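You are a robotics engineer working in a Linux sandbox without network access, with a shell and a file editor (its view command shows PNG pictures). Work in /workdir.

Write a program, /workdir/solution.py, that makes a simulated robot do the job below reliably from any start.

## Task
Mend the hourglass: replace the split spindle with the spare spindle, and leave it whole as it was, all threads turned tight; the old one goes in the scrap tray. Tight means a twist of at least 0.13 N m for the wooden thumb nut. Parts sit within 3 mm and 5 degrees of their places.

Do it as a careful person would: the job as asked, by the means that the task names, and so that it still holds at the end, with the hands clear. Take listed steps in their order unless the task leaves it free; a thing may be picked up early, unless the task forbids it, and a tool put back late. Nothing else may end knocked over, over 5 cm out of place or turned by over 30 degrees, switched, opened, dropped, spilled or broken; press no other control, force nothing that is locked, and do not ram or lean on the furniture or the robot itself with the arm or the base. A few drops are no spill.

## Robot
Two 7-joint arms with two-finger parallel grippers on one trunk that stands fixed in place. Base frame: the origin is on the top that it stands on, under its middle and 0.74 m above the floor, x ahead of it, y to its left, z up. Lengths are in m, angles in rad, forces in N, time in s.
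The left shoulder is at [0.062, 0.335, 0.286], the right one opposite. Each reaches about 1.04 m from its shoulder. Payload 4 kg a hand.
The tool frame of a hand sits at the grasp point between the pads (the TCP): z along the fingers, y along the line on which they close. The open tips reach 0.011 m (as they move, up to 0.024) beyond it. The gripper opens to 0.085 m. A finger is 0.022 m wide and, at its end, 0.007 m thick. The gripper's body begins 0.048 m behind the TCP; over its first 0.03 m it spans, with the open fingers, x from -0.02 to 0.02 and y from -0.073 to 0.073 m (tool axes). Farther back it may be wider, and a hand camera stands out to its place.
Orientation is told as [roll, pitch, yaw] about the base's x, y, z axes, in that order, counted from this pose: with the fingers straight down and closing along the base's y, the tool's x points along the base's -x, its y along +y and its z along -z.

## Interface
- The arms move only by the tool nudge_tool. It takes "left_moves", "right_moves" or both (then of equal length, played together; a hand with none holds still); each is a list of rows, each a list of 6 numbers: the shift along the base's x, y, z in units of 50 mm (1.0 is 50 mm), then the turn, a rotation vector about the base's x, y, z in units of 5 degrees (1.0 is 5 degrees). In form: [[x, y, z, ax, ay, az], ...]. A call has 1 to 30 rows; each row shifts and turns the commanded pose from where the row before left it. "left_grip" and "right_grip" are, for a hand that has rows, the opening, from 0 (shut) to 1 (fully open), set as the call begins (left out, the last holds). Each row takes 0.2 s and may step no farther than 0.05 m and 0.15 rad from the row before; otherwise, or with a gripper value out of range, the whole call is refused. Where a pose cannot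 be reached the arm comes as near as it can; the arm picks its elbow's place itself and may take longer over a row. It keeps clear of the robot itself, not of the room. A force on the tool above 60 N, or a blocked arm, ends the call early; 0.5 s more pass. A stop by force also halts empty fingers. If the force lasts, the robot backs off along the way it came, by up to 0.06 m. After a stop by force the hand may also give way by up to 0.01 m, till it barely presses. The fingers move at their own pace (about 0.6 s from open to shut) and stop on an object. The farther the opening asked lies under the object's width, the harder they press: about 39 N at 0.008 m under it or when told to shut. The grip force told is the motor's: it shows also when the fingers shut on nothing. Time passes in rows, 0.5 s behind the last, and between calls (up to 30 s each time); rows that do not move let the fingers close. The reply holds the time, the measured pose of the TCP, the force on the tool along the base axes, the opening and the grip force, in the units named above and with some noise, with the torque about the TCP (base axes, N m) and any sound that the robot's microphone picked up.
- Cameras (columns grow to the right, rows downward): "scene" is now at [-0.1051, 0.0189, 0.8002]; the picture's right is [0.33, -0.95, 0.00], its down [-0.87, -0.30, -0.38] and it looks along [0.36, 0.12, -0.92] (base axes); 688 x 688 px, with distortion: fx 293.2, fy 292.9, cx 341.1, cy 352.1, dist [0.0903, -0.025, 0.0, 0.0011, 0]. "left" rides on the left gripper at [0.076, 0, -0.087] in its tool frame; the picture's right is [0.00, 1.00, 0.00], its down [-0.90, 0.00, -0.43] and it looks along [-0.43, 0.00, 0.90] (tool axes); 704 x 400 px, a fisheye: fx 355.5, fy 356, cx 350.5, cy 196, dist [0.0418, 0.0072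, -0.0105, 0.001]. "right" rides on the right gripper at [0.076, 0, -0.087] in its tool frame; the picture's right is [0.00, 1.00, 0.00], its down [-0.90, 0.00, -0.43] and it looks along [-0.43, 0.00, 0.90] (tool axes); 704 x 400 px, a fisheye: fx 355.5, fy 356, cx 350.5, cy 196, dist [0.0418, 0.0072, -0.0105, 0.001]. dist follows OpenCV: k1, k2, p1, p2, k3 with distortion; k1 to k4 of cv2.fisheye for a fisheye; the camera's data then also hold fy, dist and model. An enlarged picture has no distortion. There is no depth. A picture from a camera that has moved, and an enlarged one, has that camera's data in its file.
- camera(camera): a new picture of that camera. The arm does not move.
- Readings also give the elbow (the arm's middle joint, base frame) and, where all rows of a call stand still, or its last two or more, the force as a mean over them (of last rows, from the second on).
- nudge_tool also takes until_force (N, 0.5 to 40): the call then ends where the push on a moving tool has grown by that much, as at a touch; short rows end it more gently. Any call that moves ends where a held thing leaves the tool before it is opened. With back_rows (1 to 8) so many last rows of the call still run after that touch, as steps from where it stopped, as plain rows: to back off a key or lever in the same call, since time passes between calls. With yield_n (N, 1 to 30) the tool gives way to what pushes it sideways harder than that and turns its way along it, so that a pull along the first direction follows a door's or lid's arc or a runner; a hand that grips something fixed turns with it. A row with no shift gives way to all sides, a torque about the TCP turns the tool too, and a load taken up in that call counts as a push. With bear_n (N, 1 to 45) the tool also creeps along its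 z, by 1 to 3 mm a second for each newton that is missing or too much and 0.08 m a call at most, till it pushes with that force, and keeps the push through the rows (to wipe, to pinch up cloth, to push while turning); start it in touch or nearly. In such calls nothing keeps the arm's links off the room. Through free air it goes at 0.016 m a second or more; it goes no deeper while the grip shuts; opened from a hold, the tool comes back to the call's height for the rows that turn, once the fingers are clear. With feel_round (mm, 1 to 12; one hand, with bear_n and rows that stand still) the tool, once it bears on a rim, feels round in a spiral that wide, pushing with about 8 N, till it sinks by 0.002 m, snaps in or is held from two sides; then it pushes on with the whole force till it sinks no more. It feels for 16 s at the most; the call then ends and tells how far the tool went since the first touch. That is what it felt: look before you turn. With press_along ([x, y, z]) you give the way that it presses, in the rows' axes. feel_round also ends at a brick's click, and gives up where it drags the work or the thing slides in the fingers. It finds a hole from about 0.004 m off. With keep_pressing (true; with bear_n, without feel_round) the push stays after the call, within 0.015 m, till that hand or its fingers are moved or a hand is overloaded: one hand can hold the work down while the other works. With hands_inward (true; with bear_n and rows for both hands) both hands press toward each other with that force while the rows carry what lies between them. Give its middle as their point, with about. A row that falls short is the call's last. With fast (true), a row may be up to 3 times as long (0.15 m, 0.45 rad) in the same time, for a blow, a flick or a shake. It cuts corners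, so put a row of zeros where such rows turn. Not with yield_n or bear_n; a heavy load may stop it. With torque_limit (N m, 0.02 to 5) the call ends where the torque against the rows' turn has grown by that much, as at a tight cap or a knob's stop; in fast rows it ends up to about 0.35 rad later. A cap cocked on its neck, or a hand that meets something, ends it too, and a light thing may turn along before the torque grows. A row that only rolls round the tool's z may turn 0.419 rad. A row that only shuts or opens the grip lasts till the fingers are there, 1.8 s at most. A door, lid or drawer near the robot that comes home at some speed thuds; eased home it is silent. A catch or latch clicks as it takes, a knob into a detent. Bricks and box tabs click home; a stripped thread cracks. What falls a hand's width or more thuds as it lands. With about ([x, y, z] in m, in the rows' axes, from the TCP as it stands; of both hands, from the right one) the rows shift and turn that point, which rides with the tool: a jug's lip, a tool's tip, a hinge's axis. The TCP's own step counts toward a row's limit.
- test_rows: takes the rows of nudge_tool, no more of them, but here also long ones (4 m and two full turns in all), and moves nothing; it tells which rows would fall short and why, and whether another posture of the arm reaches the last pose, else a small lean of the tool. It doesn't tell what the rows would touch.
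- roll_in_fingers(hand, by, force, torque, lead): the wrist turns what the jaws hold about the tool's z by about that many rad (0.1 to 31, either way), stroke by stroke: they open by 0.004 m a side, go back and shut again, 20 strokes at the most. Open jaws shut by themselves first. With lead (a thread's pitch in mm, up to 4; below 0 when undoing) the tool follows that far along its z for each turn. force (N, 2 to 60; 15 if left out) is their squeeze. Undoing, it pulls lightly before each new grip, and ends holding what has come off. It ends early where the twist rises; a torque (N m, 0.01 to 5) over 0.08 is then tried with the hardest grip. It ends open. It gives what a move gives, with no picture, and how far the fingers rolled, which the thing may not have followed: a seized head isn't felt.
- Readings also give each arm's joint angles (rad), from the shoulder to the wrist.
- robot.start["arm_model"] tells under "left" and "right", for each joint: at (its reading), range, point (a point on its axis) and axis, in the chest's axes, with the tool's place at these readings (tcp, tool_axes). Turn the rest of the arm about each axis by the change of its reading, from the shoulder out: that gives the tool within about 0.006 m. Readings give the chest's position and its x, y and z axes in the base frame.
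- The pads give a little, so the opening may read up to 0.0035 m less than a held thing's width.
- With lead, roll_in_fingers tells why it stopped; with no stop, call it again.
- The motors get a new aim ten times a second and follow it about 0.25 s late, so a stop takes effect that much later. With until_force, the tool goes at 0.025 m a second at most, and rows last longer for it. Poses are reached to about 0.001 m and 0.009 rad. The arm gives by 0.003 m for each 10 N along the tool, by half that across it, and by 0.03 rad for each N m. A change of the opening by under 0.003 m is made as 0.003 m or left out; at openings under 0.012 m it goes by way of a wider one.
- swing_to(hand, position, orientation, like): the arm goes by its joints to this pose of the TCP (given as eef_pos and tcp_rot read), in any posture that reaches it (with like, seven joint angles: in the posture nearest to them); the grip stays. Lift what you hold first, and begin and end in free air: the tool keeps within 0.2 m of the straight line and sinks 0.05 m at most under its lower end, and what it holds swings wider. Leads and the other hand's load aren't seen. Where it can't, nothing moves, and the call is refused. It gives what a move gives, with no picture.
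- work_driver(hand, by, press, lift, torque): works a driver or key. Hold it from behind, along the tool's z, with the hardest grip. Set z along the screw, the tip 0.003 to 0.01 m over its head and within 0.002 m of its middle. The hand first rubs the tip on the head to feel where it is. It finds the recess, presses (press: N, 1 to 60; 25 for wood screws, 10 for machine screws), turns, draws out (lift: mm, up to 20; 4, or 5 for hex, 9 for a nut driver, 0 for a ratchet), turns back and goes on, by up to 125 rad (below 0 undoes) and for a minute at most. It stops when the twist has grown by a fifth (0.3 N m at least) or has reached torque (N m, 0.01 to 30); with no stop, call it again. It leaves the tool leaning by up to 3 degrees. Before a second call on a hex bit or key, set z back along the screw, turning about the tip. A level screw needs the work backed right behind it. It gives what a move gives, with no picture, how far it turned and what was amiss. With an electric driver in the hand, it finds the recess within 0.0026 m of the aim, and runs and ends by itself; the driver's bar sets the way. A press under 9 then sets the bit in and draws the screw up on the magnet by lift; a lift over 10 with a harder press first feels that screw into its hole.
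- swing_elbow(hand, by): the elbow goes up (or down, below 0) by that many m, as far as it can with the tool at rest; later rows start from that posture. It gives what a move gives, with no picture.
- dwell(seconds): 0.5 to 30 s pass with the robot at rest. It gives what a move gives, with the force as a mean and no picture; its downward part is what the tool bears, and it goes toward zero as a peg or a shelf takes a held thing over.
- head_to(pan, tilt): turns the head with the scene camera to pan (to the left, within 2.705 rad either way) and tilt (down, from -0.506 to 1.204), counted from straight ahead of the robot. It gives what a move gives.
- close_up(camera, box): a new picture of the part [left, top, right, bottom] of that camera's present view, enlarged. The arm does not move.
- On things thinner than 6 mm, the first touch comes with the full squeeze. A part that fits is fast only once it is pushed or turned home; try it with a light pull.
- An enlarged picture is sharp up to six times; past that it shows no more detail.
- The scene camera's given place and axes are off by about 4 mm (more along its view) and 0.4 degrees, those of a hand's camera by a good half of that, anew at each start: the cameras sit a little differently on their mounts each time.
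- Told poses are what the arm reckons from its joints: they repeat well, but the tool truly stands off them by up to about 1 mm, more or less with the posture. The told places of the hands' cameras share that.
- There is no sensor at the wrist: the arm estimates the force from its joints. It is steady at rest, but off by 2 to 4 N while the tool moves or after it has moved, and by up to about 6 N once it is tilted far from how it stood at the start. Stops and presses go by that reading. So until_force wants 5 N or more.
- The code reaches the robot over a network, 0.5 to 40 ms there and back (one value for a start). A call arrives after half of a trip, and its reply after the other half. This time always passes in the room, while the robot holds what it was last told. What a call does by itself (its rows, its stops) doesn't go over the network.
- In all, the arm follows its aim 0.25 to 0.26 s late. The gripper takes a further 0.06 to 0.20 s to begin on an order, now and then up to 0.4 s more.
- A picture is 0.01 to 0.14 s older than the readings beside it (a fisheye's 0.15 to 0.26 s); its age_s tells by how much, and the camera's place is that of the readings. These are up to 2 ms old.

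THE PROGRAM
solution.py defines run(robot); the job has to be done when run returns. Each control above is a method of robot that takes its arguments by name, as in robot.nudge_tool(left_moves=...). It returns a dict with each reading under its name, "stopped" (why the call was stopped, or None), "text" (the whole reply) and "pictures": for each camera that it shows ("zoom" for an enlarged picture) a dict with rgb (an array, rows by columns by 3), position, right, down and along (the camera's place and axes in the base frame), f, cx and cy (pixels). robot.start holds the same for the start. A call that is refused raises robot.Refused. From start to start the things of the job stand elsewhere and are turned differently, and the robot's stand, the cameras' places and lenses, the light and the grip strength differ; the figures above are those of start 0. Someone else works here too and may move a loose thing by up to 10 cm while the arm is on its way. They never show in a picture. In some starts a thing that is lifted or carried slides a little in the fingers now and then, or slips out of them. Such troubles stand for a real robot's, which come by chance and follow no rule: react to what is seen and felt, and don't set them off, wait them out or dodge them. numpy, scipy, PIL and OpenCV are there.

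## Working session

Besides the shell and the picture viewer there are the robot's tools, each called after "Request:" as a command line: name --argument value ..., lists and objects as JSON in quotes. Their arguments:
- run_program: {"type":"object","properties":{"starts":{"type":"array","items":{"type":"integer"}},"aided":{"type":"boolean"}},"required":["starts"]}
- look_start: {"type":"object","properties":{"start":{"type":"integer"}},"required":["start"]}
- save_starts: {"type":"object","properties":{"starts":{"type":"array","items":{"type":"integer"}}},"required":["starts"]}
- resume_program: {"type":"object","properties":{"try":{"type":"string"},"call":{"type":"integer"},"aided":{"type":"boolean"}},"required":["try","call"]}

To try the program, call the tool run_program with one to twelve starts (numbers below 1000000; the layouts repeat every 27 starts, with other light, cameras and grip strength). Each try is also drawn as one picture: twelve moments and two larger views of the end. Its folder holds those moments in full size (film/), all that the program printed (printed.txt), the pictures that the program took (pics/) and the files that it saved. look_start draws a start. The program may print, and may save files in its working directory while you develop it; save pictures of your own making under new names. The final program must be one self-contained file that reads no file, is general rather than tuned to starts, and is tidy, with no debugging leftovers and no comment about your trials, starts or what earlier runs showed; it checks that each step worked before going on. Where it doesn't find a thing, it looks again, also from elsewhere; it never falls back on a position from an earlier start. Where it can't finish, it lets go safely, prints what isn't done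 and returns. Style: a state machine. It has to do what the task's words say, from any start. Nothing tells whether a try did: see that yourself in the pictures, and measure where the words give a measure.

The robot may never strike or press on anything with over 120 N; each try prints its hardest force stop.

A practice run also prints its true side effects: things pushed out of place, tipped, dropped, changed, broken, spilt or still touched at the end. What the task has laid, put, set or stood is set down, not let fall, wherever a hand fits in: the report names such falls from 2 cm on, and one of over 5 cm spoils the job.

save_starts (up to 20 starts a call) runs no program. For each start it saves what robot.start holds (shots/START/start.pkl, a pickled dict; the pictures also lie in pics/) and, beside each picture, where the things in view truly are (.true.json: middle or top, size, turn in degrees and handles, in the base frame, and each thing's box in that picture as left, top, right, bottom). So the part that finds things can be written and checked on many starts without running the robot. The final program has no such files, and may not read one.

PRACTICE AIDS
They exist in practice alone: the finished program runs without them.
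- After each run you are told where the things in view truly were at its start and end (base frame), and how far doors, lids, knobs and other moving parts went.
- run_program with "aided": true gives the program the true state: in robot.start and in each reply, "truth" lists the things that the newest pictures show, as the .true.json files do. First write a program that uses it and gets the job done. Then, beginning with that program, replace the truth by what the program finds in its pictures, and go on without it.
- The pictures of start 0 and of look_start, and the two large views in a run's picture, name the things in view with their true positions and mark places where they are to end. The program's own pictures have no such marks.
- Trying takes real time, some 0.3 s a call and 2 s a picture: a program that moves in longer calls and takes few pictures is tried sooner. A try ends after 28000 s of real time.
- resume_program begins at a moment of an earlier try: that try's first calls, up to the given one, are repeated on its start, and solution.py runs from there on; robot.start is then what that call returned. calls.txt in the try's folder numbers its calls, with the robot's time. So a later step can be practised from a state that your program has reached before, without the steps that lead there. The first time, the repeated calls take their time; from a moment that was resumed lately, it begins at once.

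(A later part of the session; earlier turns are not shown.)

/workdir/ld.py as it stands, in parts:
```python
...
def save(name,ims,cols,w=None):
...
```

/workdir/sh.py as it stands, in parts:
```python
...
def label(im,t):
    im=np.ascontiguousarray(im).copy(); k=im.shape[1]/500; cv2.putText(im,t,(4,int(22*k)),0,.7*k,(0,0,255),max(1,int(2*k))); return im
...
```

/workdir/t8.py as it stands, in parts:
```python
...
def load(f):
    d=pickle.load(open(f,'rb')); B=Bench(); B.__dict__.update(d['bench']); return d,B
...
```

Request:
run_program --starts '[217,218,220,221,223,224,226,227,228,238,240,241]' --aided false

```text
start 217: the program ran to its end; ended at 1175 s after 484 calls; force stops 0; side effects: none; picture: runs/027_start217/film.png
truly, at the start (base frame, m): hourglass base middle [0.169, 0.033, 0.086], turned -106.0 degrees; sand glass middle [0.169, 0.033, 0.087], turned -106.0 degrees; cherry spindle middle [0.18, -0.013, 0.087], turned -106.0 degrees; cherry spindle middle [0.202, 0.065, 0.087], turned -106.0 degrees; spare spindle middle [0.098, 0.14, 0.068], turned -90.0 degrees; hourglass top middle [0.169, 0.033, 0.162], turned -106.0 degrees; wooden thumb nut middle [0.18, -0.013, 0.173], turned -106.0 degrees; wooden thumb nut middle [0.202, 0.065, 0.173], turned -106.0 degrees; wooden thumb nut middle [0.123, 0.046, 0.173], turned -106.0 degrees; split spindle middle [0.123, 0.046, 0.087], turned -106.0 degrees; scrap tray top [0.108, -0.21, 0.004], turned 0.0 degrees; hourglass leaflet middle [0.418, -0.086, 0.133], turned -75.0 degrees
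truly, at the end (base frame, m): hourglass base middle [0.168, 0.032, 0.086], turned 12.0 degrees; sand glass middle [0.168, 0.032, 0.087], turned 12.0 degrees; cherry spindle middle [0.203, 0.064, 0.087], turned 10.0 degrees; cherry spindle middle [0.123, 0.047, 0.087], turned 12.0 degrees; spare spindle middle [0.177, -0.014, 0.087], turned -61.0 degrees; hourglass top middle [0.189, 0.237, 0.016], turned 55.0 degrees; wooden thumb nut middle [0.245, -0.09, 0.011], turned 86.0 degrees; wooden thumb nut middle [0.018, 0.186, 0.011], turned -131.0 degrees; wooden thumb nut middle [0.028, 0.113, 0.011], turned 76.0 degrees; split spindle middle [0.121, -0.207, 0.011], turned 90.0 degrees; scrap tray top [0.107, -0.21, 0.004], turned 0.0 degrees
Could not take the top off: the right arm was stopped (stopped in row 7 (right hand): the held thing left the tool; the commanded pose is now the measured one).
Could not put the top back: the top is not where it was.
Could not put the top back: the top is not where it was.
Could not put the top back: the top is not where it was.
Could not put the top back: the top is not where it was.
Could not put the top back: the top is not where it was.
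Could not put the top back: the top is not where it was.
Could not put the top back: the top is not where it was.
Could not put the top back: the top is not where it was.
Could not put the top back: the top is not where it was.
Could not put the top back: the top is not where it was.
Not done: put the top back; set a nut on its rod; set a nut on its rod; set a nut on its rod; screw a nut tight; screw a nut tight; screw a nut tight; stand the hourglass as it stood; check the hourglass.

start 218: the program ran to its end; ended at 1577 s after 493 calls; force stops 0; side effects: none; picture: runs/027_start218/film.png
truly, at the start (base frame, m): hourglass base middle [0.185, -0.065, 0.086], turned 52.0 degrees; sand glass middle [0.185, -0.065, 0.087], turned 52.0 degrees; cherry spindle middle [0.191, -0.018, 0.087], turned 52.0 degrees; cherry spindle middle [0.141, -0.083, 0.087], turned 52.0 degrees; spare spindle middle [0.202, -0.19, 0.068], turned 90.0 degrees; hourglass top middle [0.185, -0.065, 0.162], turned 52.0 degrees; wooden thumb nut middle [0.191, -0.018, 0.173], turned 52.0 degrees; wooden thumb nut middle [0.141, -0.083, 0.173], turned 52.0 degrees; wooden thumb nut middle [0.222, -0.094, 0.173], turned 52.0 degrees; split spindle middle [0.222, -0.094, 0.087], turned 52.0 degrees; scrap tray top [0.192, 0.16, 0.004], turned 180.0 degrees; pale segment middle [0.307, -0.46, 0.011], turned 172.0 degrees; pale segment middle [0.237, -0.46, 0.011], turned 173.0 degrees; red segment middle [0.307, -0.53, 0.011], turned 175.0 degrees
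truly, at the end (base frame, m): hourglass base middle [0.183, -0.063, 0.086], turned 51.0 degrees; sand glass middle [0.183, -0.063, 0.087], turned 51.0 degrees; cherry spindle middle [0.19, -0.016, 0.087], turned 50.0 degrees; cherry spindle middle [0.14, -0.08, 0.087], turned 51.0 degrees; spare spindle middle [0.22, -0.092, 0.087], turned 95.0 degrees; hourglass top middle [0.183, -0.063, 0.162], turned 51.0 degrees; wooden thumb nut middle [0.19, -0.016, 0.173], turned -116.0 degrees; wooden thumb nut middle [0.14, -0.08, 0.173], turned 69.0 degrees; wooden thumb nut middle [0.22, -0.092, 0.173], turned 85.0 degrees; split spindle middle [0.203, 0.158, 0.011], turned 90.0 degrees; scrap tray top [0.188, 0.16, 0.004], turned 180.0 degrees; pale segment middle [0.307, -0.46, 0.011], turned 172.0 degrees
The hourglass is mended.

start 220: the program ran to its end; ended at 1852 s after 622 calls; force stops 0; side effects: none; picture: runs/027_start220/film.png
truly, at the start (base frame, m): hourglass base middle [0.148, 0.014, 0.086], turned -120.0 degrees; sand glass middle [0.148, 0.014, 0.087], turned -120.0 degrees; cherry spindle middle [0.148, -0.033, 0.087], turned -120.0 degrees; cherry spindle middle [0.188, 0.038, 0.087], turned -120.0 degrees; spare spindle middle [0.048, 0.19, 0.068], turned -90.0 degrees; hourglass top middle [0.148, 0.014, 0.162], turned -120.0 degrees; wooden thumb nut middle [0.148, -0.033, 0.173], turned -120.0 degrees; wooden thumb nut middle [0.188, 0.038, 0.173], turned -120.0 degrees; wooden thumb nut middle [0.107, 0.037, 0.173], turned -120.0 degrees; split spindle middle [0.107, 0.037, 0.087], turned -120.0 degrees; scrap tray top [0.058, -0.16, 0.004], turned 0.0 degrees; hourglass leaflet middle [0.368, -0.178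, 0.133], turned -88.0 degrees
truly, at the end (base frame, m): hourglass base middle [0.149, 0.014, 0.086], turned -120.0 degrees; sand glass middle [0.148, 0.013, 0.087], turned -120.0 degrees; cherry spindle middle [0.149, -0.034, 0.087], turned -115.0 degrees; cherry spindle middle [0.189, 0.037, 0.087], turned -120.0 degrees; spare spindle middle [0.108, 0.037, 0.087], turned 92.0 degrees; hourglass top middle [0.149, 0.014, 0.162], turned -120.0 degrees; wooden thumb nut middle [0.149, -0.033, 0.173], turned -66.0 degrees; wooden thumb nut middle [0.189, 0.037, 0.173], turned -37.0 degrees; wooden thumb nut middle [0.108, 0.037, 0.173], turned -176.0 degrees; split spindle middle [0.066, -0.159, 0.011], turned 90.0 degrees; scrap tray top [0.053, -0.16, 0.004], turned 0.0 degrees; hourglass leaflet middle [0.368, -0.178, 0.133], turned -88.0 degrees
Could not put the top back: the top is not where it was.
The hourglass is mended.

start 221: the program ran to its end; ended at 1559 s after 498 calls; force stops 0; side effects: none; picture: runs/027_start221/film.png
truly, at the start (base frame, m): hourglass base middle [0.28, -0.075, 0.086], turned 31.0 degrees; sand glass middle [0.28, -0.075, 0.087], turned 31.0 degrees; cherry spindle middle [0.303, -0.034, 0.087], turned 31.0 degrees; cherry spindle middle [0.233, -0.076, 0.087], turned 31.0 degrees; spare spindle middle [0.152, -0.24, 0.068], turned 90.0 degrees; hourglass top middle [0.28, -0.075, 0.162], turned 31.0 degrees; wooden thumb nut middle [0.303, -0.034, 0.173], turned 31.0 degrees; wooden thumb nut middle [0.233, -0.076, 0.173], turned 31.0 degrees; wooden thumb nut middle [0.304, -0.116, 0.173], turned 31.0 degrees; split spindle middle [0.304, -0.116, 0.087], turned 31.0 degrees; scrap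 tray top [0.142, 0.11, 0.004], turned 180.0 degrees
truly, at the end (base frame, m): hourglass base middle [0.279, -0.076, 0.086], turned 31.0 degrees; sand glass middle [0.279, -0.076, 0.087], turned 31.0 degrees; cherry spindle middle [0.232, -0.076, 0.087], turned 30.0 degrees; spare spindle middle [0.303, -0.116, 0.087], turned 37.0 degrees; hourglass top middle [0.279, -0.075, 0.162], turned 31.0 degrees; wooden thumb nut middle [0.302, -0.035, 0.173], turned -148.0 degrees; wooden thumb nut middle [0.232, -0.076, 0.173], turned -124.0 degrees; wooden thumb nut middle [0.303, -0.116, 0.173], turned -155.0 degrees; split spindle middle [0.154, 0.109, 0.011], turned 90.0 degrees; scrap tray top [0.139, 0.11, 0.004], turned -180.0 degrees
The hourglass is mended.

start 223: the program ran to its end; ended at 1880 s after 613 calls; force stops 0; side effects: none; picture: runs/027_start223/film.png
truly, at the start (base frame, m): hourglass base middle [0.169, 0.0, 0.086], turned -128.0 degrees; sand glass middle [0.169, 0.0, 0.087], turned -128.0 degrees; cherry spindle middle [0.162, -0.046, 0.087], turned -128.0 degrees; cherry spindle middle [0.213, 0.017, 0.087], turned -128.0 degrees; spare spindle middle [0.098, 0.14, 0.068], turned -90.0 degrees; hourglass top middle [0.169, 0.0, 0.162], turned -128.0 degrees; wooden thumb nut middle [0.162, -0.046, 0.173], turned -128.0 degrees; wooden thumb nut middle [0.213, 0.017, 0.173], turned -128.0 degrees; wooden thumb nut middle [0.132, 0.029, 0.173], turned -128.0 degrees; split spindle middle [0.132, 0.029, 0.087], turned -128.0 degrees; scrap tray top [0.108, -0.21, 0.004], turned 0.0 degrees; hourglass leaflet middle [0.43, -0.194, 0.133], turned -75.0 degrees
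truly, at the end (base frame, m): hourglass base middle [0.171, 0.001, 0.086], turned -128.0 degrees; sand glass middle [0.171, 0.001, 0.087], turned -128.0 degrees; cherry spindle middle [0.165, -0.046, 0.087], turned -118.0 degrees; cherry spindle middle [0.214, 0.018, 0.087], turned -127.0 degrees; spare spindle middle [0.134, 0.03, 0.087], turned 159.0 degrees; hourglass top middle [0.171, 0.001, 0.162], turned -128.0 degrees; wooden thumb nut middle [0.164, -0.046, 0.173], turned -69.0 degrees; wooden thumb nut middle [0.214, 0.018, 0.173], turned 67.0 degrees; wooden thumb nut middle [0.134, 0.03, 0.173], turned -85.0 degrees; split spindle middle [0.116, -0.214, 0.011], turned 90.0 degrees; scrap tray top [0.103, -0.211, 0.004], turned 0.0 degrees; hourglass leaflet middle [0.43, -0.194, 0.133], turned -75.0 degrees
The hourglass is mended.

start 224: the program ran to its end; ended at 1675 s after 572 calls; force stops 0; side effects: none; picture: runs/027_start224/film.png
truly, at the start (base frame, m): hourglass base middle [0.149, 0.042, 0.086], turned -81.0 degrees; sand glass middle [0.149, 0.042, 0.087], turned -81.0 degrees; cherry spindle middle [0.178, 0.005, 0.087], turned -81.0 degrees; cherry spindle middle [0.166, 0.086, 0.087], turned -81.0 degrees; spare spindle middle [0.048, 0.19, 0.068], turned -90.0 degrees; hourglass top middle [0.149, 0.042, 0.162], turned -81.0 degrees; wooden thumb nut middle [0.178, 0.005, 0.173], turned -81.0 degrees; wooden thumb nut middle [0.166, 0.086, 0.173], turned -81.0 degrees; wooden thumb nut middle [0.102, 0.035, 0.173], turned -81.0 degrees; split spindle middle [0.102, 0.035, 0.087], turned -81.0 degrees; scrap tray top [0.058, -0.16, 0.004], turned 0.0 degrees; hourglass leaflet middle [0.361,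 -0.098, 0.133], turned -85.0 degrees
truly, at the end (base frame, m): hourglass base middle [0.149, 0.041, 0.086], turned -81.0 degrees; sand glass middle [0.149, 0.041, 0.087], turned -82.0 degrees; cherry spindle middle [0.179, 0.004, 0.087], turned -78.0 degrees; cherry spindle middle [0.166, 0.085, 0.087], turned -79.0 degrees; spare spindle middle [0.102, 0.034, 0.087], turned 130.0 degrees; hourglass top middle [0.149, 0.041, 0.162], turned -81.0 degrees; wooden thumb nut middle [0.178, 0.005, 0.173], turned -27.0 degrees; wooden thumb nut middle [0.166, 0.085, 0.173], turned 122.0 degrees; wooden thumb nut middle [0.102, 0.034, 0.173], turned -55.0 degrees; split spindle middle [0.07, -0.157, 0.011], turned 90.0 degrees; scrap tray top [0.055, -0.16, 0.004], turned 0.0 degrees
Could not set a nut on its rod: the right arm finds no way.
The hourglass is mended.

start 226: the program ran to its end; ended at 1566 s after 507 calls; force stops 0; side effects: none; picture: runs/027_start226/film.png
truly, at the start (base frame, m): hourglass base middle [0.177, 0.072, 0.086], turned -126.0 degrees; sand glass middle [0.177, 0.072, 0.087], turned -127.0 degrees; cherry spindle middle [0.171, 0.025, 0.087], turned -127.0 degrees; cherry spindle middle [0.22, 0.091, 0.087], turned -127.0 degrees; spare spindle middle [0.098, 0.14, 0.068], turned -90.0 degrees; hourglass top middle [0.177, 0.072, 0.162], turned -126.0 degrees; wooden thumb nut middle [0.172, 0.025, 0.173], turned -126.0 degrees; wooden thumb nut middle [0.22, 0.09, 0.173], turned -126.0 degrees; wooden thumb nut middle [0.139, 0.1, 0.173], turned -126.0 degrees; split spindle middle [0.139, 0.1, 0.087], turned -127.0 degrees; scrap tray top [0.108, -0.21, 0.004], turned 0.0 degrees; hourglass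 leaflet middle [0.46, -0.075, 0.133], turned -81.0 degrees
truly, at the end (base frame, m): hourglass base middle [0.177, 0.072, 0.086], turned -126.0 degrees; sand glass middle [0.177, 0.072, 0.087], turned -127.0 degrees; cherry spindle middle [0.172, 0.025, 0.087], turned -124.0 degrees; cherry spindle middle [0.22, 0.091, 0.087], turned -127.0 degrees; spare spindle middle [0.14, 0.1, 0.087], turned -89.0 degrees; hourglass top middle [0.178, 0.072, 0.162], turned -126.0 degrees; wooden thumb nut middle [0.172, 0.025, 0.173], turned 44.0 degrees; wooden thumb nut middle [0.22, 0.091, 0.173], turned 60.0 degrees; wooden thumb nut middle [0.14, 0.1, 0.173], turned 38.0 degrees; split spindle middle [0.118, -0.209, 0.011], turned -90.0 degrees; scrap tray top [0.105, -0.21, 0.004], turned 0.0 degrees
The hourglass is mended.

start 227: the program ran to its end; ended at 1842 s after 627 calls; force stops 0; side effects: none; picture: runs/027_start227/film.png
truly, at the start (base frame, m): hourglass base middle [0.185, 0.046, 0.086], turned 99.0 degrees; sand glass middle [0.185, 0.046, 0.087], turned 99.0 degrees; cherry spindle middle [0.155, 0.082, 0.087], turned 99.0 degrees; cherry spindle middle [0.168, 0.002, 0.087], turned 99.0 degrees; spare spindle middle [0.102, -0.14, 0.068], turned 90.0 degrees; hourglass top middle [0.185, 0.046, 0.162], turned 99.0 degrees; wooden thumb nut middle [0.155, 0.082, 0.173], turned 99.0 degrees; wooden thumb nut middle [0.168, 0.002, 0.173], turned 99.0 degrees; wooden thumb nut middle [0.231, 0.054, 0.173], turned 99.0 degrees; split spindle middle [0.231, 0.054, 0.087], turned 99.0 degrees; scrap tray top [0.092, 0.21, 0.004], turned 180.0 degrees
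truly, at the end (base frame, m): hourglass base middle [0.186, 0.046, 0.086], turned 100.0 degrees; sand glass middle [0.186, 0.047, 0.087], turned 100.0 degrees; cherry spindle middle [0.156, 0.083, 0.087], turned 100.0 degrees; cherry spindle middle [0.17, 0.002, 0.087], turned 99.0 degrees; spare spindle middle [0.232, 0.054, 0.087], turned -32.0 degrees; hourglass top middle [0.186, 0.047, 0.162], turned 100.0 degrees; wooden thumb nut middle [0.156, 0.083, 0.173], turned 42.0 degrees; wooden thumb nut middle [0.17, 0.002, 0.173], turned -37.0 degrees; wooden thumb nut middle [0.232, 0.054, 0.173], turned -107.0 degrees; split spindle middle [0.104, 0.206, 0.011], turned 90.0 degrees; scrap tray top [0.09, 0.21, 0.004], turned 180.0 degrees
Could not put the top back: the part does not go on.
Could not put the top back: the top is not where it was.
The hourglass is mended.

start 228: the program ran to its end; ended at 1831 s after 596 calls; force stops 0; side effects: none; picture: runs/027_start228/film.png
truly, at the start (base frame, m): hourglass base middle [0.165, -0.075, 0.086], turned -84.0 degrees; sand glass middle [0.165, -0.075, 0.087], turned -84.0 degrees; cherry spindle middle [0.193, -0.113, 0.087], turned -84.0 degrees; cherry spindle middle [0.185, -0.032, 0.087], turned -84.0 degrees; spare spindle middle [0.098, 0.14, 0.068], turned -90.0 degrees; hourglass top middle [0.165, -0.075, 0.162], turned -84.0 degrees; wooden thumb nut middle [0.193, -0.113, 0.173], turned -84.0 degrees; wooden thumb nut middle [0.185, -0.032, 0.173], turned -84.0 degrees; wooden thumb nut middle [0.119, -0.08, 0.173], turned -84.0 degrees; split spindle middle [0.119, -0.08, 0.087], turned -84.0 degrees; scrap tray top [0.108, -0.21, 0.004], turned 0.0 degrees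; hourglass leaflet middle [0.41, -0.196, 0.133], turned -102.0 degrees
truly, at the end (base frame, m): hourglass base middle [0.165, -0.073, 0.086], turned -85.0 degrees; sand glass middle [0.165, -0.074, 0.087], turned -85.0 degrees; cherry spindle middle [0.192, -0.112, 0.087], turned -84.0 degrees; cherry spindle middle [0.185, -0.031, 0.087], turned -73.0 degrees; spare spindle middle [0.118, -0.078, 0.087], turned -86.0 degrees; hourglass top middle [0.165, -0.073, 0.162], turned -85.0 degrees; wooden thumb nut middle [0.192, -0.112, 0.173], turned 103.0 degrees; wooden thumb nut middle [0.185, -0.031, 0.173], turned 108.0 degrees; wooden thumb nut middle [0.118, -0.078, 0.173], turned 116.0 degrees; split spindle middle [0.117, -0.207, 0.011], turned -90.0 degrees; scrap tray top [0.104, -0.21, 0.004], turned 0.0 degrees; hourglass leaflet middle [0.41, -0.196, 0.133], turned -102.0 degrees
Could not put the top back: the top is not where it was.
Could not screw a nut tight: the right fingers do not hold the part.
The hourglass is mended.

start 238: the program ran to its end; ended at 1585 s after 506 calls; force stops 0; side effects: none; picture: runs/027_start238/film.png
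truly, at the start (base frame, m): hourglass base middle [0.233, -0.032, 0.086], turned 99.0 degrees; sand glass middle [0.233, -0.032, 0.087], turned 99.0 degrees; cherry spindle middle [0.203, 0.004, 0.087], turned 99.0 degrees; cherry spindle middle [0.216, -0.076, 0.087], turned 99.0 degrees; spare spindle middle [0.152, -0.19, 0.068], turned 90.0 degrees; hourglass top middle [0.233, -0.032, 0.162], turned 99.0 degrees; wooden thumb nut middle [0.203, 0.004, 0.173], turned 99.0 degrees; wooden thumb nut middle [0.216, -0.076, 0.173], turned 99.0 degrees; wooden thumb nut middle [0.279, -0.024, 0.173], turned 99.0 degrees; split spindle middle [0.279, -0.024, 0.087], turned 99.0 degrees; scrap tray top [0.142, 0.16, 0.004], turned 180.0 degrees; scrap tray middle [0.142, 0.16, 0.015], turned 180.0 degrees; pale segment middle [0.257, -0.46, 0.011], turned 172.0 degrees
truly, at the end (base frame, m): hourglass base middle [0.233, -0.031, 0.086], turned 99.0 degrees; sand glass middle [0.233, -0.031, 0.087], turned 99.0 degrees; cherry spindle middle [0.203, 0.006, 0.087], turned 91.0 degrees; cherry spindle middle [0.216, -0.075, 0.087], turned 99.0 degrees; spare spindle middle [0.279, -0.023, 0.087], turned 89.0 degrees; hourglass top middle [0.233, -0.031, 0.162], turned 99.0 degrees; wooden thumb nut middle [0.203, 0.006, 0.173], turned 148.0 degrees; wooden thumb nut middle [0.216, -0.075, 0.173], turned -81.0 degrees; wooden thumb nut middle [0.279, -0.023, 0.173], turned -82.0 degrees; split spindle middle [0.154, 0.158, 0.011], turned 90.0 degrees; scrap tray top [0.138, 0.16, 0.004], turned 180.0 degrees; pale segment middle [0.257, -0.46, 0.011], turned 172.0 degrees
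The hourglass is mended.

start 240: the program ran to its end; ended at 1687 s after 590 calls; force stops 0; side effects: none; picture: runs/027_start240/film.png
truly, at the start (base frame, m): hourglass base middle [0.137, -0.048, 0.086], turned -91.0 degrees; sand glass middle [0.137, -0.048, 0.087], turned -91.0 degrees; cherry spindle middle [0.16, -0.09, 0.087], turned -91.0 degrees; cherry spindle middle [0.162, -0.008, 0.087], turned -91.0 degrees; spare spindle middle [0.098, 0.14, 0.068], turned -90.0 degrees; hourglass top middle [0.137, -0.048, 0.162], turned -91.0 degrees; wooden thumb nut middle [0.16, -0.09, 0.173], turned -91.0 degrees; wooden thumb nut middle [0.162, -0.008, 0.173], turned -91.0 degrees; wooden thumb nut middle [0.09, -0.047, 0.173], turned -91.0 degrees; split spindle middle [0.09, -0.047, 0.087], turned -91.0 degrees; scrap tray top [0.108, -0.21, 0.004], turned 0.0 degrees; hourglass leaflet middle [0.447, -0.113, 0.133], turned -102.0 degrees; scrap tray middle [0.108, -0.21, 0.015], turned 0.0 degrees
truly, at the end (base frame, m): hourglass base middle [0.136, -0.047, 0.086], turned -92.0 degrees; sand glass middle [0.136, -0.047, 0.087], turned -92.0 degrees; cherry spindle middle [0.158, -0.088, 0.087], turned -75.0 degrees; cherry spindle middle [0.16, -0.007, 0.087], turned -92.0 degrees; spare spindle middle [0.089, -0.045, 0.087], turned 135.0 degrees; hourglass top middle [0.135, -0.047, 0.162], turned -92.0 degrees; wooden thumb nut middle [0.158, -0.088, 0.173], turned -52.0 degrees; wooden thumb nut middle [0.16, -0.007, 0.173], turned 17.0 degrees; wooden thumb nut middle [0.089, -0.045, 0.173], turned -24.0 degrees; split spindle middle [0.121, -0.213, 0.011], turned 90.0 degrees; scrap tray top [0.105, -0.21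, 0.004], turned 0.0 degrees
The hourglass is mended.

start 241: the program ran to its end; ended at 1584 s after 500 calls; force stops 0; side effects: none; picture: runs/027_start241/film.png
truly, at the start (base frame, m): hourglass base middle [0.16, -0.024, 0.086], turned -123.0 degrees; sand glass middle [0.16, -0.024, 0.087], turned -123.0 degrees; cherry spindle middle [0.157, -0.071, 0.087], turned -123.0 degrees; cherry spindle middle [0.202, -0.002, 0.087], turned -123.0 degrees; spare spindle middle [0.098, 0.14, 0.068], turned -90.0 degrees; hourglass top middle [0.16, -0.024, 0.162], turned -123.0 degrees; wooden thumb nut middle [0.157, -0.071, 0.173], turned -123.0 degrees; wooden thumb nut middle [0.202, -0.002, 0.173], turned -123.0 degrees; wooden thumb nut middle [0.12, 0.002, 0.173], turned -123.0 degrees; split spindle middle [0.12, 0.002, 0.087], turned -123.0 degrees; scrap tray top [0.108, -0.21, 0.004], turned 0.0 degrees; hourglass leaflet middle [0.471, -0.152, 0.133], turned -84.0 degrees
truly, at the end (base frame, m): hourglass base middle [0.16, -0.022, 0.086], turned -123.0 degrees; sand glass middle [0.16, -0.022, 0.087], turned -123.0 degrees; cherry spindle middle [0.157, -0.069, 0.087], turned -120.0 degrees; cherry spindle middle [0.201, -0.001, 0.087], turned -116.0 degrees; spare spindle middle [0.121, 0.004, 0.087], turned -87.0 degrees; hourglass top middle [0.16, -0.022, 0.162], turned -123.0 degrees; wooden thumb nut middle [0.157, -0.069, 0.173], turned 35.0 degrees; wooden thumb nut middle [0.202, -0.001, 0.173], turned 61.0 degrees; wooden thumb nut middle [0.12, 0.004, 0.173], turned 47.0 degrees; split spindle middle [0.116, -0.208, 0.011], turned -90.0 degrees; scrap tray top [0.105, -0.21, 0.004], turned 0.0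 degrees
The hourglass is mended.
```

```bash
cd /workdir; grep -n "head_to" runs/027_start217/calls.txt | head -20; ls runs/027_start217/pics/*zoom.png | xargs -n1 basename | cut -c1-3 | tr '\n' ' '; cat runs/027_start217/pics/$(ls runs/027_start217/pics | grep zoom.json | tail -3 | head -1)
```

```text
3:3 7.1 s head_to
202:202 693.7 s head_to
287:287 849.4 s head_to
309:309 886.1 s head_to
331:331 922.7 s head_to
353:353 959.2 s head_to
375:375 995.4 s head_to
397:397 1031.0 s head_to
419:419 1066.6 s head_to
441:441 1102.7 s head_to
463:463 1139.3 s head_to
006 011 014 018 022 030 033 037 041 052 062 101 107 142 153 168 177 186 217 228 245 249 254 267 284 291 300 315 320 323 326 333 337 342 345 348 355 359 364 367 370 377 381 386 389 392 399 403 408 411 414 421 425 430 433 436 443 447 452 455 458 465 469 474 477 480 487 491 496 499 502 509 513 518 521 524 {"position": [0.2155, 0.3095, 0.1659], "right": [0.9714, -0.2373, 0.0012], "down": [-0.2144, -0.8753, 0.4334], "along": [-0.1017, -0.4213, -0.9012], "f": 695.7, "cx": 355.8, "cy": 334.1, "age_s": 0.239}
```

View /workdir/runs/027_start217/film.png

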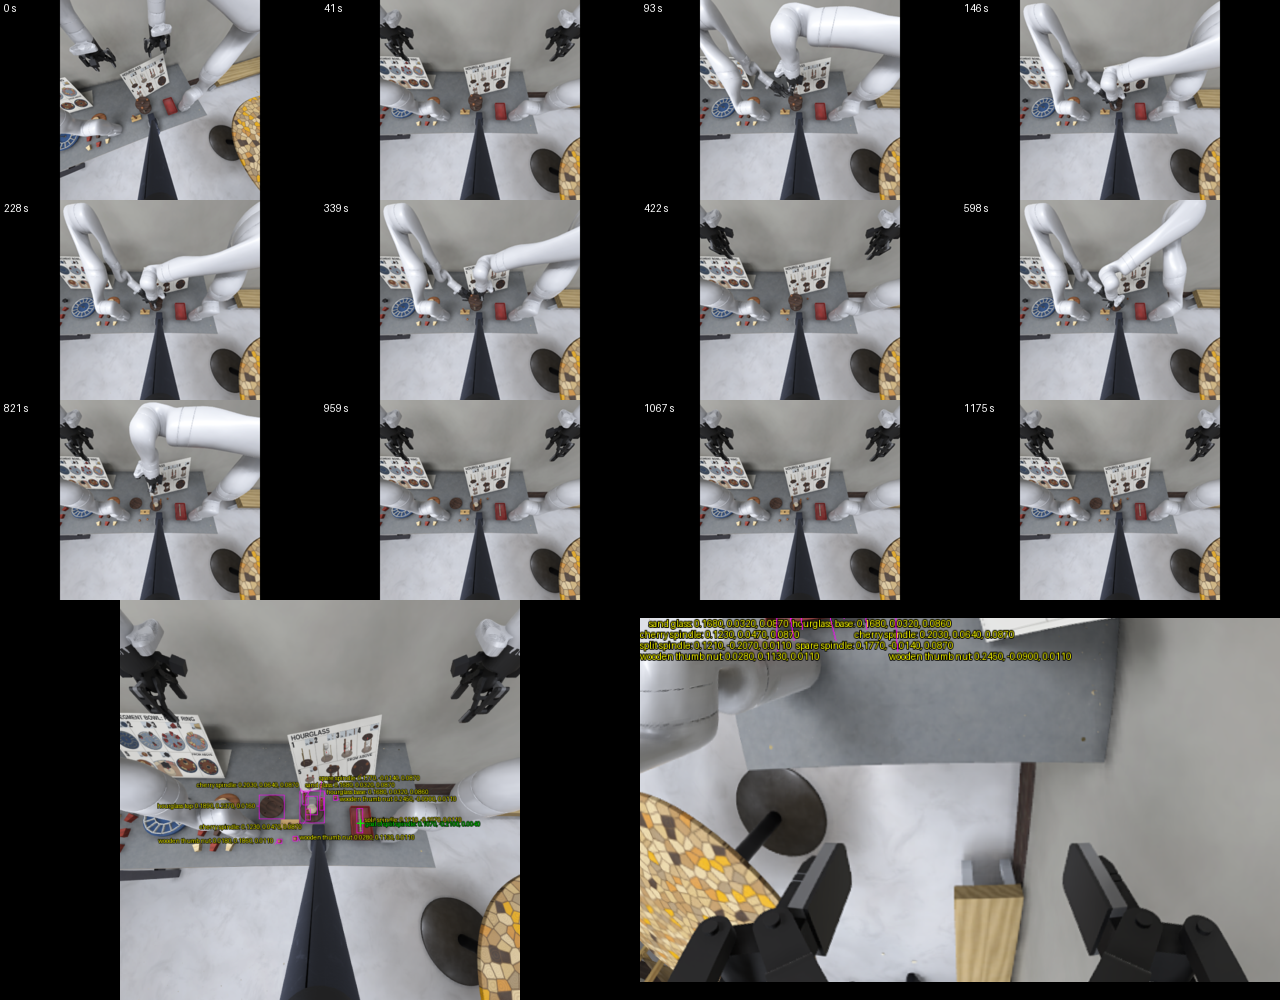

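```bash
cd /workdir && export OMP_NUM_THREADS=1 && cat > up.py <<'EOF'
import json,glob,cv2,numpy as np
def pic(run,n):
    f=f'runs/{run}/pics/{int(n):03d}_zoom'; d=json.load(open(f+'.json')); d['rgb']=cv2.imread(f+'.png')[...,::-1].copy(); return d
def nums(run): return sorted(int(f.split('/')[-1][:3]) for f in glob.glob(f'runs/{run}/pics/*_zoom.png'))
def lowtop(run):
    "pictures taken at the top-look height"
    return [n for n in nums(run) if abs(json.load(open(f'runs/{run}/pics/{n:03d}_zoom.json'))['position'][2]-.18)<.02]
EOF
cat > t35.py <<'EOF'
from up import *; from ld import save; from sh import label
ims=[]
for run in ('027_start217','027_start220','027_start227','027_start228'):
    L=lowtop(run); print(run,L)
    ims+=[label(pic(run,n)['rgb'],run[-3:]+':%d'%n) for n in (L[:3]+L[-1:])[:4]]
save('pics/a.png',ims,4,420)
EOF
python3 t35.py
```

```text
027_start217 [320, 323, 326, 342, 345, 348, 364, 367, 370, 386, 389, 392, 408, 411, 414, 430, 433, 436, 452, 455, 458, 474, 477, 480, 496, 499, 502, 518, 521, 524]
027_start220 [322, 325, 328, 344]
027_start227 [318, 383, 386, 389, 421]
027_start228 [302, 305, 308, 325]
```

View /workdir/pics/a.png

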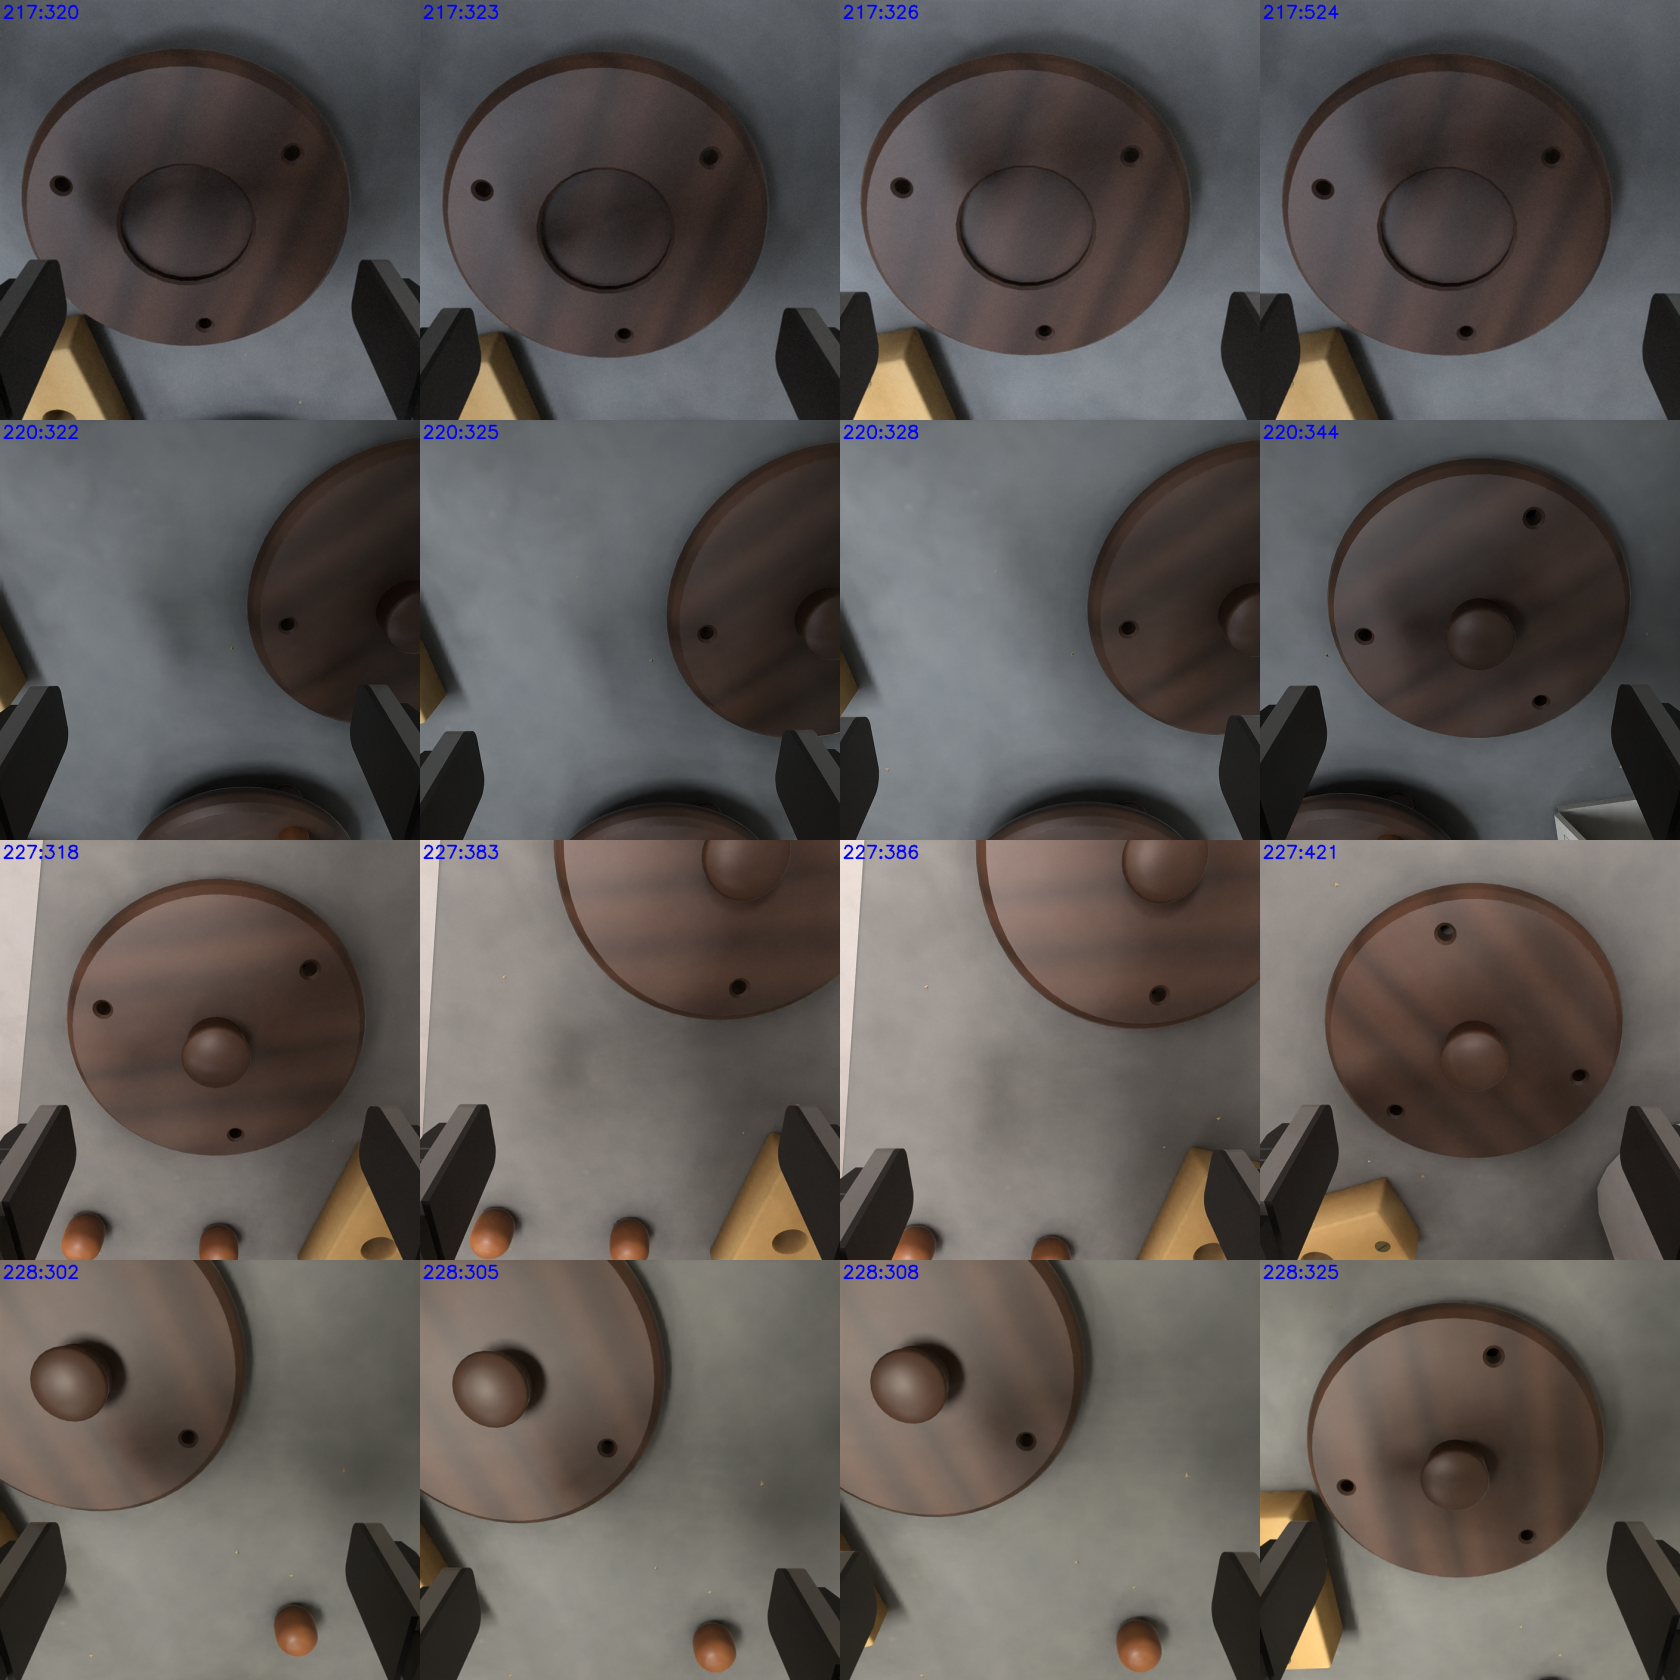

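```bash
cd /workdir; for f in $(grep -l "STOP.*left the tool" runs/*/log.txt); do echo "## $f"; grep -B3 "STOP.*left the tool" $f | grep -v "^    ~\|  > " | sed 's/STOP stopped in \(row [0-9]*\).*| /STOP \1 | /' | cut -c1-230; done; grep -l "left the tool" runs/02[47]*/printed.txt; sed -n '190,202p' runs/027_start217/calls.txt; ls runs/027_start217/film; ls -d runs/01[6-9]_* runs/02[0-7]_* | wc -l
```

```text
## runs/017_start57/log.txt
316 t871 nudge r n2 [234.2, 162.3, 42.1] r[-0.1, -0.2, -109.5] F[0.3, 1.4, 5.3] Tz0.04 g26.5/31 J3 -0.0  ['stops so far: 1'] | top1(234,164,16 y34 t0)
317 t873 nudge r n8 [233.6, 161.4, 61.7] r[-0.1, -0.2, -109.4] F[-0.9, -0.8, -1.1] Tz-0.19 g26.5/30 J3 -0.0 until_force=12  ['stops so far: 1'] | top1(234,163,35 y34 t0)
318 t874 nudge r n15 [234.3, 161.9, 162.6] r[-0.1, -0.1, -109.5] F[-0.9, 0.0, 0.5] Tz-0.02 g0.0/22 J3 0.0 STOP row 4 | top1(233,160,16 y33 t0)
## runs/017_start76/log.txt
260 t814 nudge l n2 [42.8, -137.8, 41.1] r[-0.1, 0.2, 99.4] F[-0.3, 1.2, -0.2] Tz-0.02 g40.5/0 J3 -0.0   | 
261 t816 nudge l n2 [42.9, -137.8, 41.2] r[-0.1, 0.2, 99.4] F[-0.2, 1.6, 0.1] Tz-0.04 g26.1/30 J3 -0.0   | top1(43,-139,16 y93 t0)
262 t817 nudge l n8 [42.6, -137.7, 57.0] r[-0.1, 0.2, 99.4] F[0.6, 1.2, -1.5] Tz-0.07 g0.0/22 J3 -0.0 until_force=12 STOP row 6 | top1(43,-139,16 y91 t0)
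## runs/018_start103/log.txt
263 t817 nudge l n2 [41.3, -137.4, 41.2] r[-0.1, 0.0, 122.2] F[0.5, 0.6, 1.8] Tz0.17 g26.1/45 J3 -0.0   | 
264 t819 nudge l n8 [40.9, -137.2, 62.1] r[-0.1, 0.0, 122.2] F[-1.2, 1.0, -2.4] Tz-0.17 g26.1/45 J3 -0.0 until_force=12   | top1(41,-137,37 y110 t0)
265 t821 nudge l n16 [40.6, -137.1, 233.3] r[-0.1, 0.0, 122.2] F[0.2, 0.7, -0.3] Tz-0.04 g0.0/37 J3 -0.0 STOP row 7 | top1(46,-135,16 y117 t0)
## runs/020_start127/log.txt
320 t953 nudge l n2 [163.4, -199.7, 41.4] r[-0.1, -0.1, -167.3] F[-0.9, -0.2, 0.7] Tz0.05 g25.9/36 J3 0.0   | top1(162,-200,16 y-83 t0)
321 t955 nudge l n8 [162.7, -199.7, 62.0] r[-0.1, 0.0, -167.3] F[-0.3, 0.0, -4.0] Tz0.01 g25.9/36 J3 0.0 until_force=12   | top1(162,-200,36 y-83 t0)
322 t956 nudge l n19 [163.1, -199.4, 155.5] r[-0.1, 0.0, -167.3] F[0.5, -0.3, -1.9] Tz0.09 g0.0/24 J3 0.0 STOP row 4 | top1(162,-199,16 y-88 t0)
## runs/023_start142/log.txt
209 t720 nudge l n2 [164.5, -46.7, 156.2] r[0.2, 0.1, 82.6] F[-1.5, -2.6, 0.9] Tz0.0 g27.5/0 J3 -0.1   | 
210 t721 nudge l n2 [164.1, -46.7, 156.3] r[-0.1, 0.1, 82.6] F[0.5, -2.1, 0.0] Tz-0.06 g14.5/18 J3 -0.1   | base1(170,1,86 y-7 t0)
211 t723 nudge l n30 [164.2, -47.3, 177.6] r[-0.3, 0.2, 82.6] F[0.7, -0.3, -2.4] Tz-0.17 g11.5/0 J3 -0.1 until_force=12 STOP row 5 | base1(171,1,86 y-7 t0) sand glass1(171,1,87 y-7 t0) cherry1(214,19,87 y-7 t0) split1(165,-46,87 y
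## runs/023_start143/log.txt
290 t866 nudge r n2 [173.5, 210.7, 41.5] r[0.0, 0.2, -101.8] F[1.8, -0.6, -1.6] Tz0.12 g26.5/34 J3 -0.0   | top1(174,210,16 y40 t0)
291 t868 nudge r n8 [173.3, 210.3, 61.7] r[0.0, 0.2, -101.8] F[1.4, -1.1, -0.9] Tz0.11 g26.5/34 J3 -0.0 until_force=12   | top1(174,210,36 y40 t0)
292 t869 nudge r n14 [173.4, 210.3, 221.1] r[0.0, 0.2, -101.8] F[2.3, 0.1, -1.3] Tz0.16 g0.0/24 J3 -0.0 STOP row 6 | top1(172,210,16 y37 t0)
## runs/023_start148/log.txt
197 t696 nudge r n2 [268.5, 45.1, 156.0] r[0.0, -0.1, -145.6] F[1.7, -1.5, 0.2] Tz0.0 g27.5/0 J3 -0.0   | 
198 t698 nudge r n2 [268.5, 45.2, 156.0] r[0.0, -0.1, -145.2] F[0.5, -1.4, 0.7] Tz-0.05 g14.3/17 J3 -0.0   | base1(231,18,86 y125 t0) sand glass1(231,18,87 y125 t0) cherry2(235,-29,87 y126 t0) split1(269,45,87 y125 t0)
199 t699 nudge r n30 [268.3, 44.3, 179.9] r[-0.1, 0.0, -145.2] F[-0.6, -3.1, -2.8] Tz-0.12 g10.3/0 J3 -0.0 until_force=12 STOP row 5 | 
runs/024_start165/printed.txt
runs/027_start217/printed.txt
190 673.5 s nudge_tool
191 674.4 s nudge_tool
192 675.3 s nudge_tool
193 676.2 s nudge_tool
194 677.1 s nudge_tool
195 678.4 s nudge_tool
196 682.1 s nudge_tool
197 683.9 s nudge_tool
198 684.6 s nudge_tool
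199 686.1 s nudge_tool
200 692.0 s swing_to
201 692.7 s nudge_tool
202 693.7 s head_to
00_0s.png
01_41s.png
02_93s.png
03_146s.png
04_228s.png
05_339s.png
06_422s.png
07_598s.png
08_821s.png
09_959s.png
10_1067s.png
11_1175s.png
82
```

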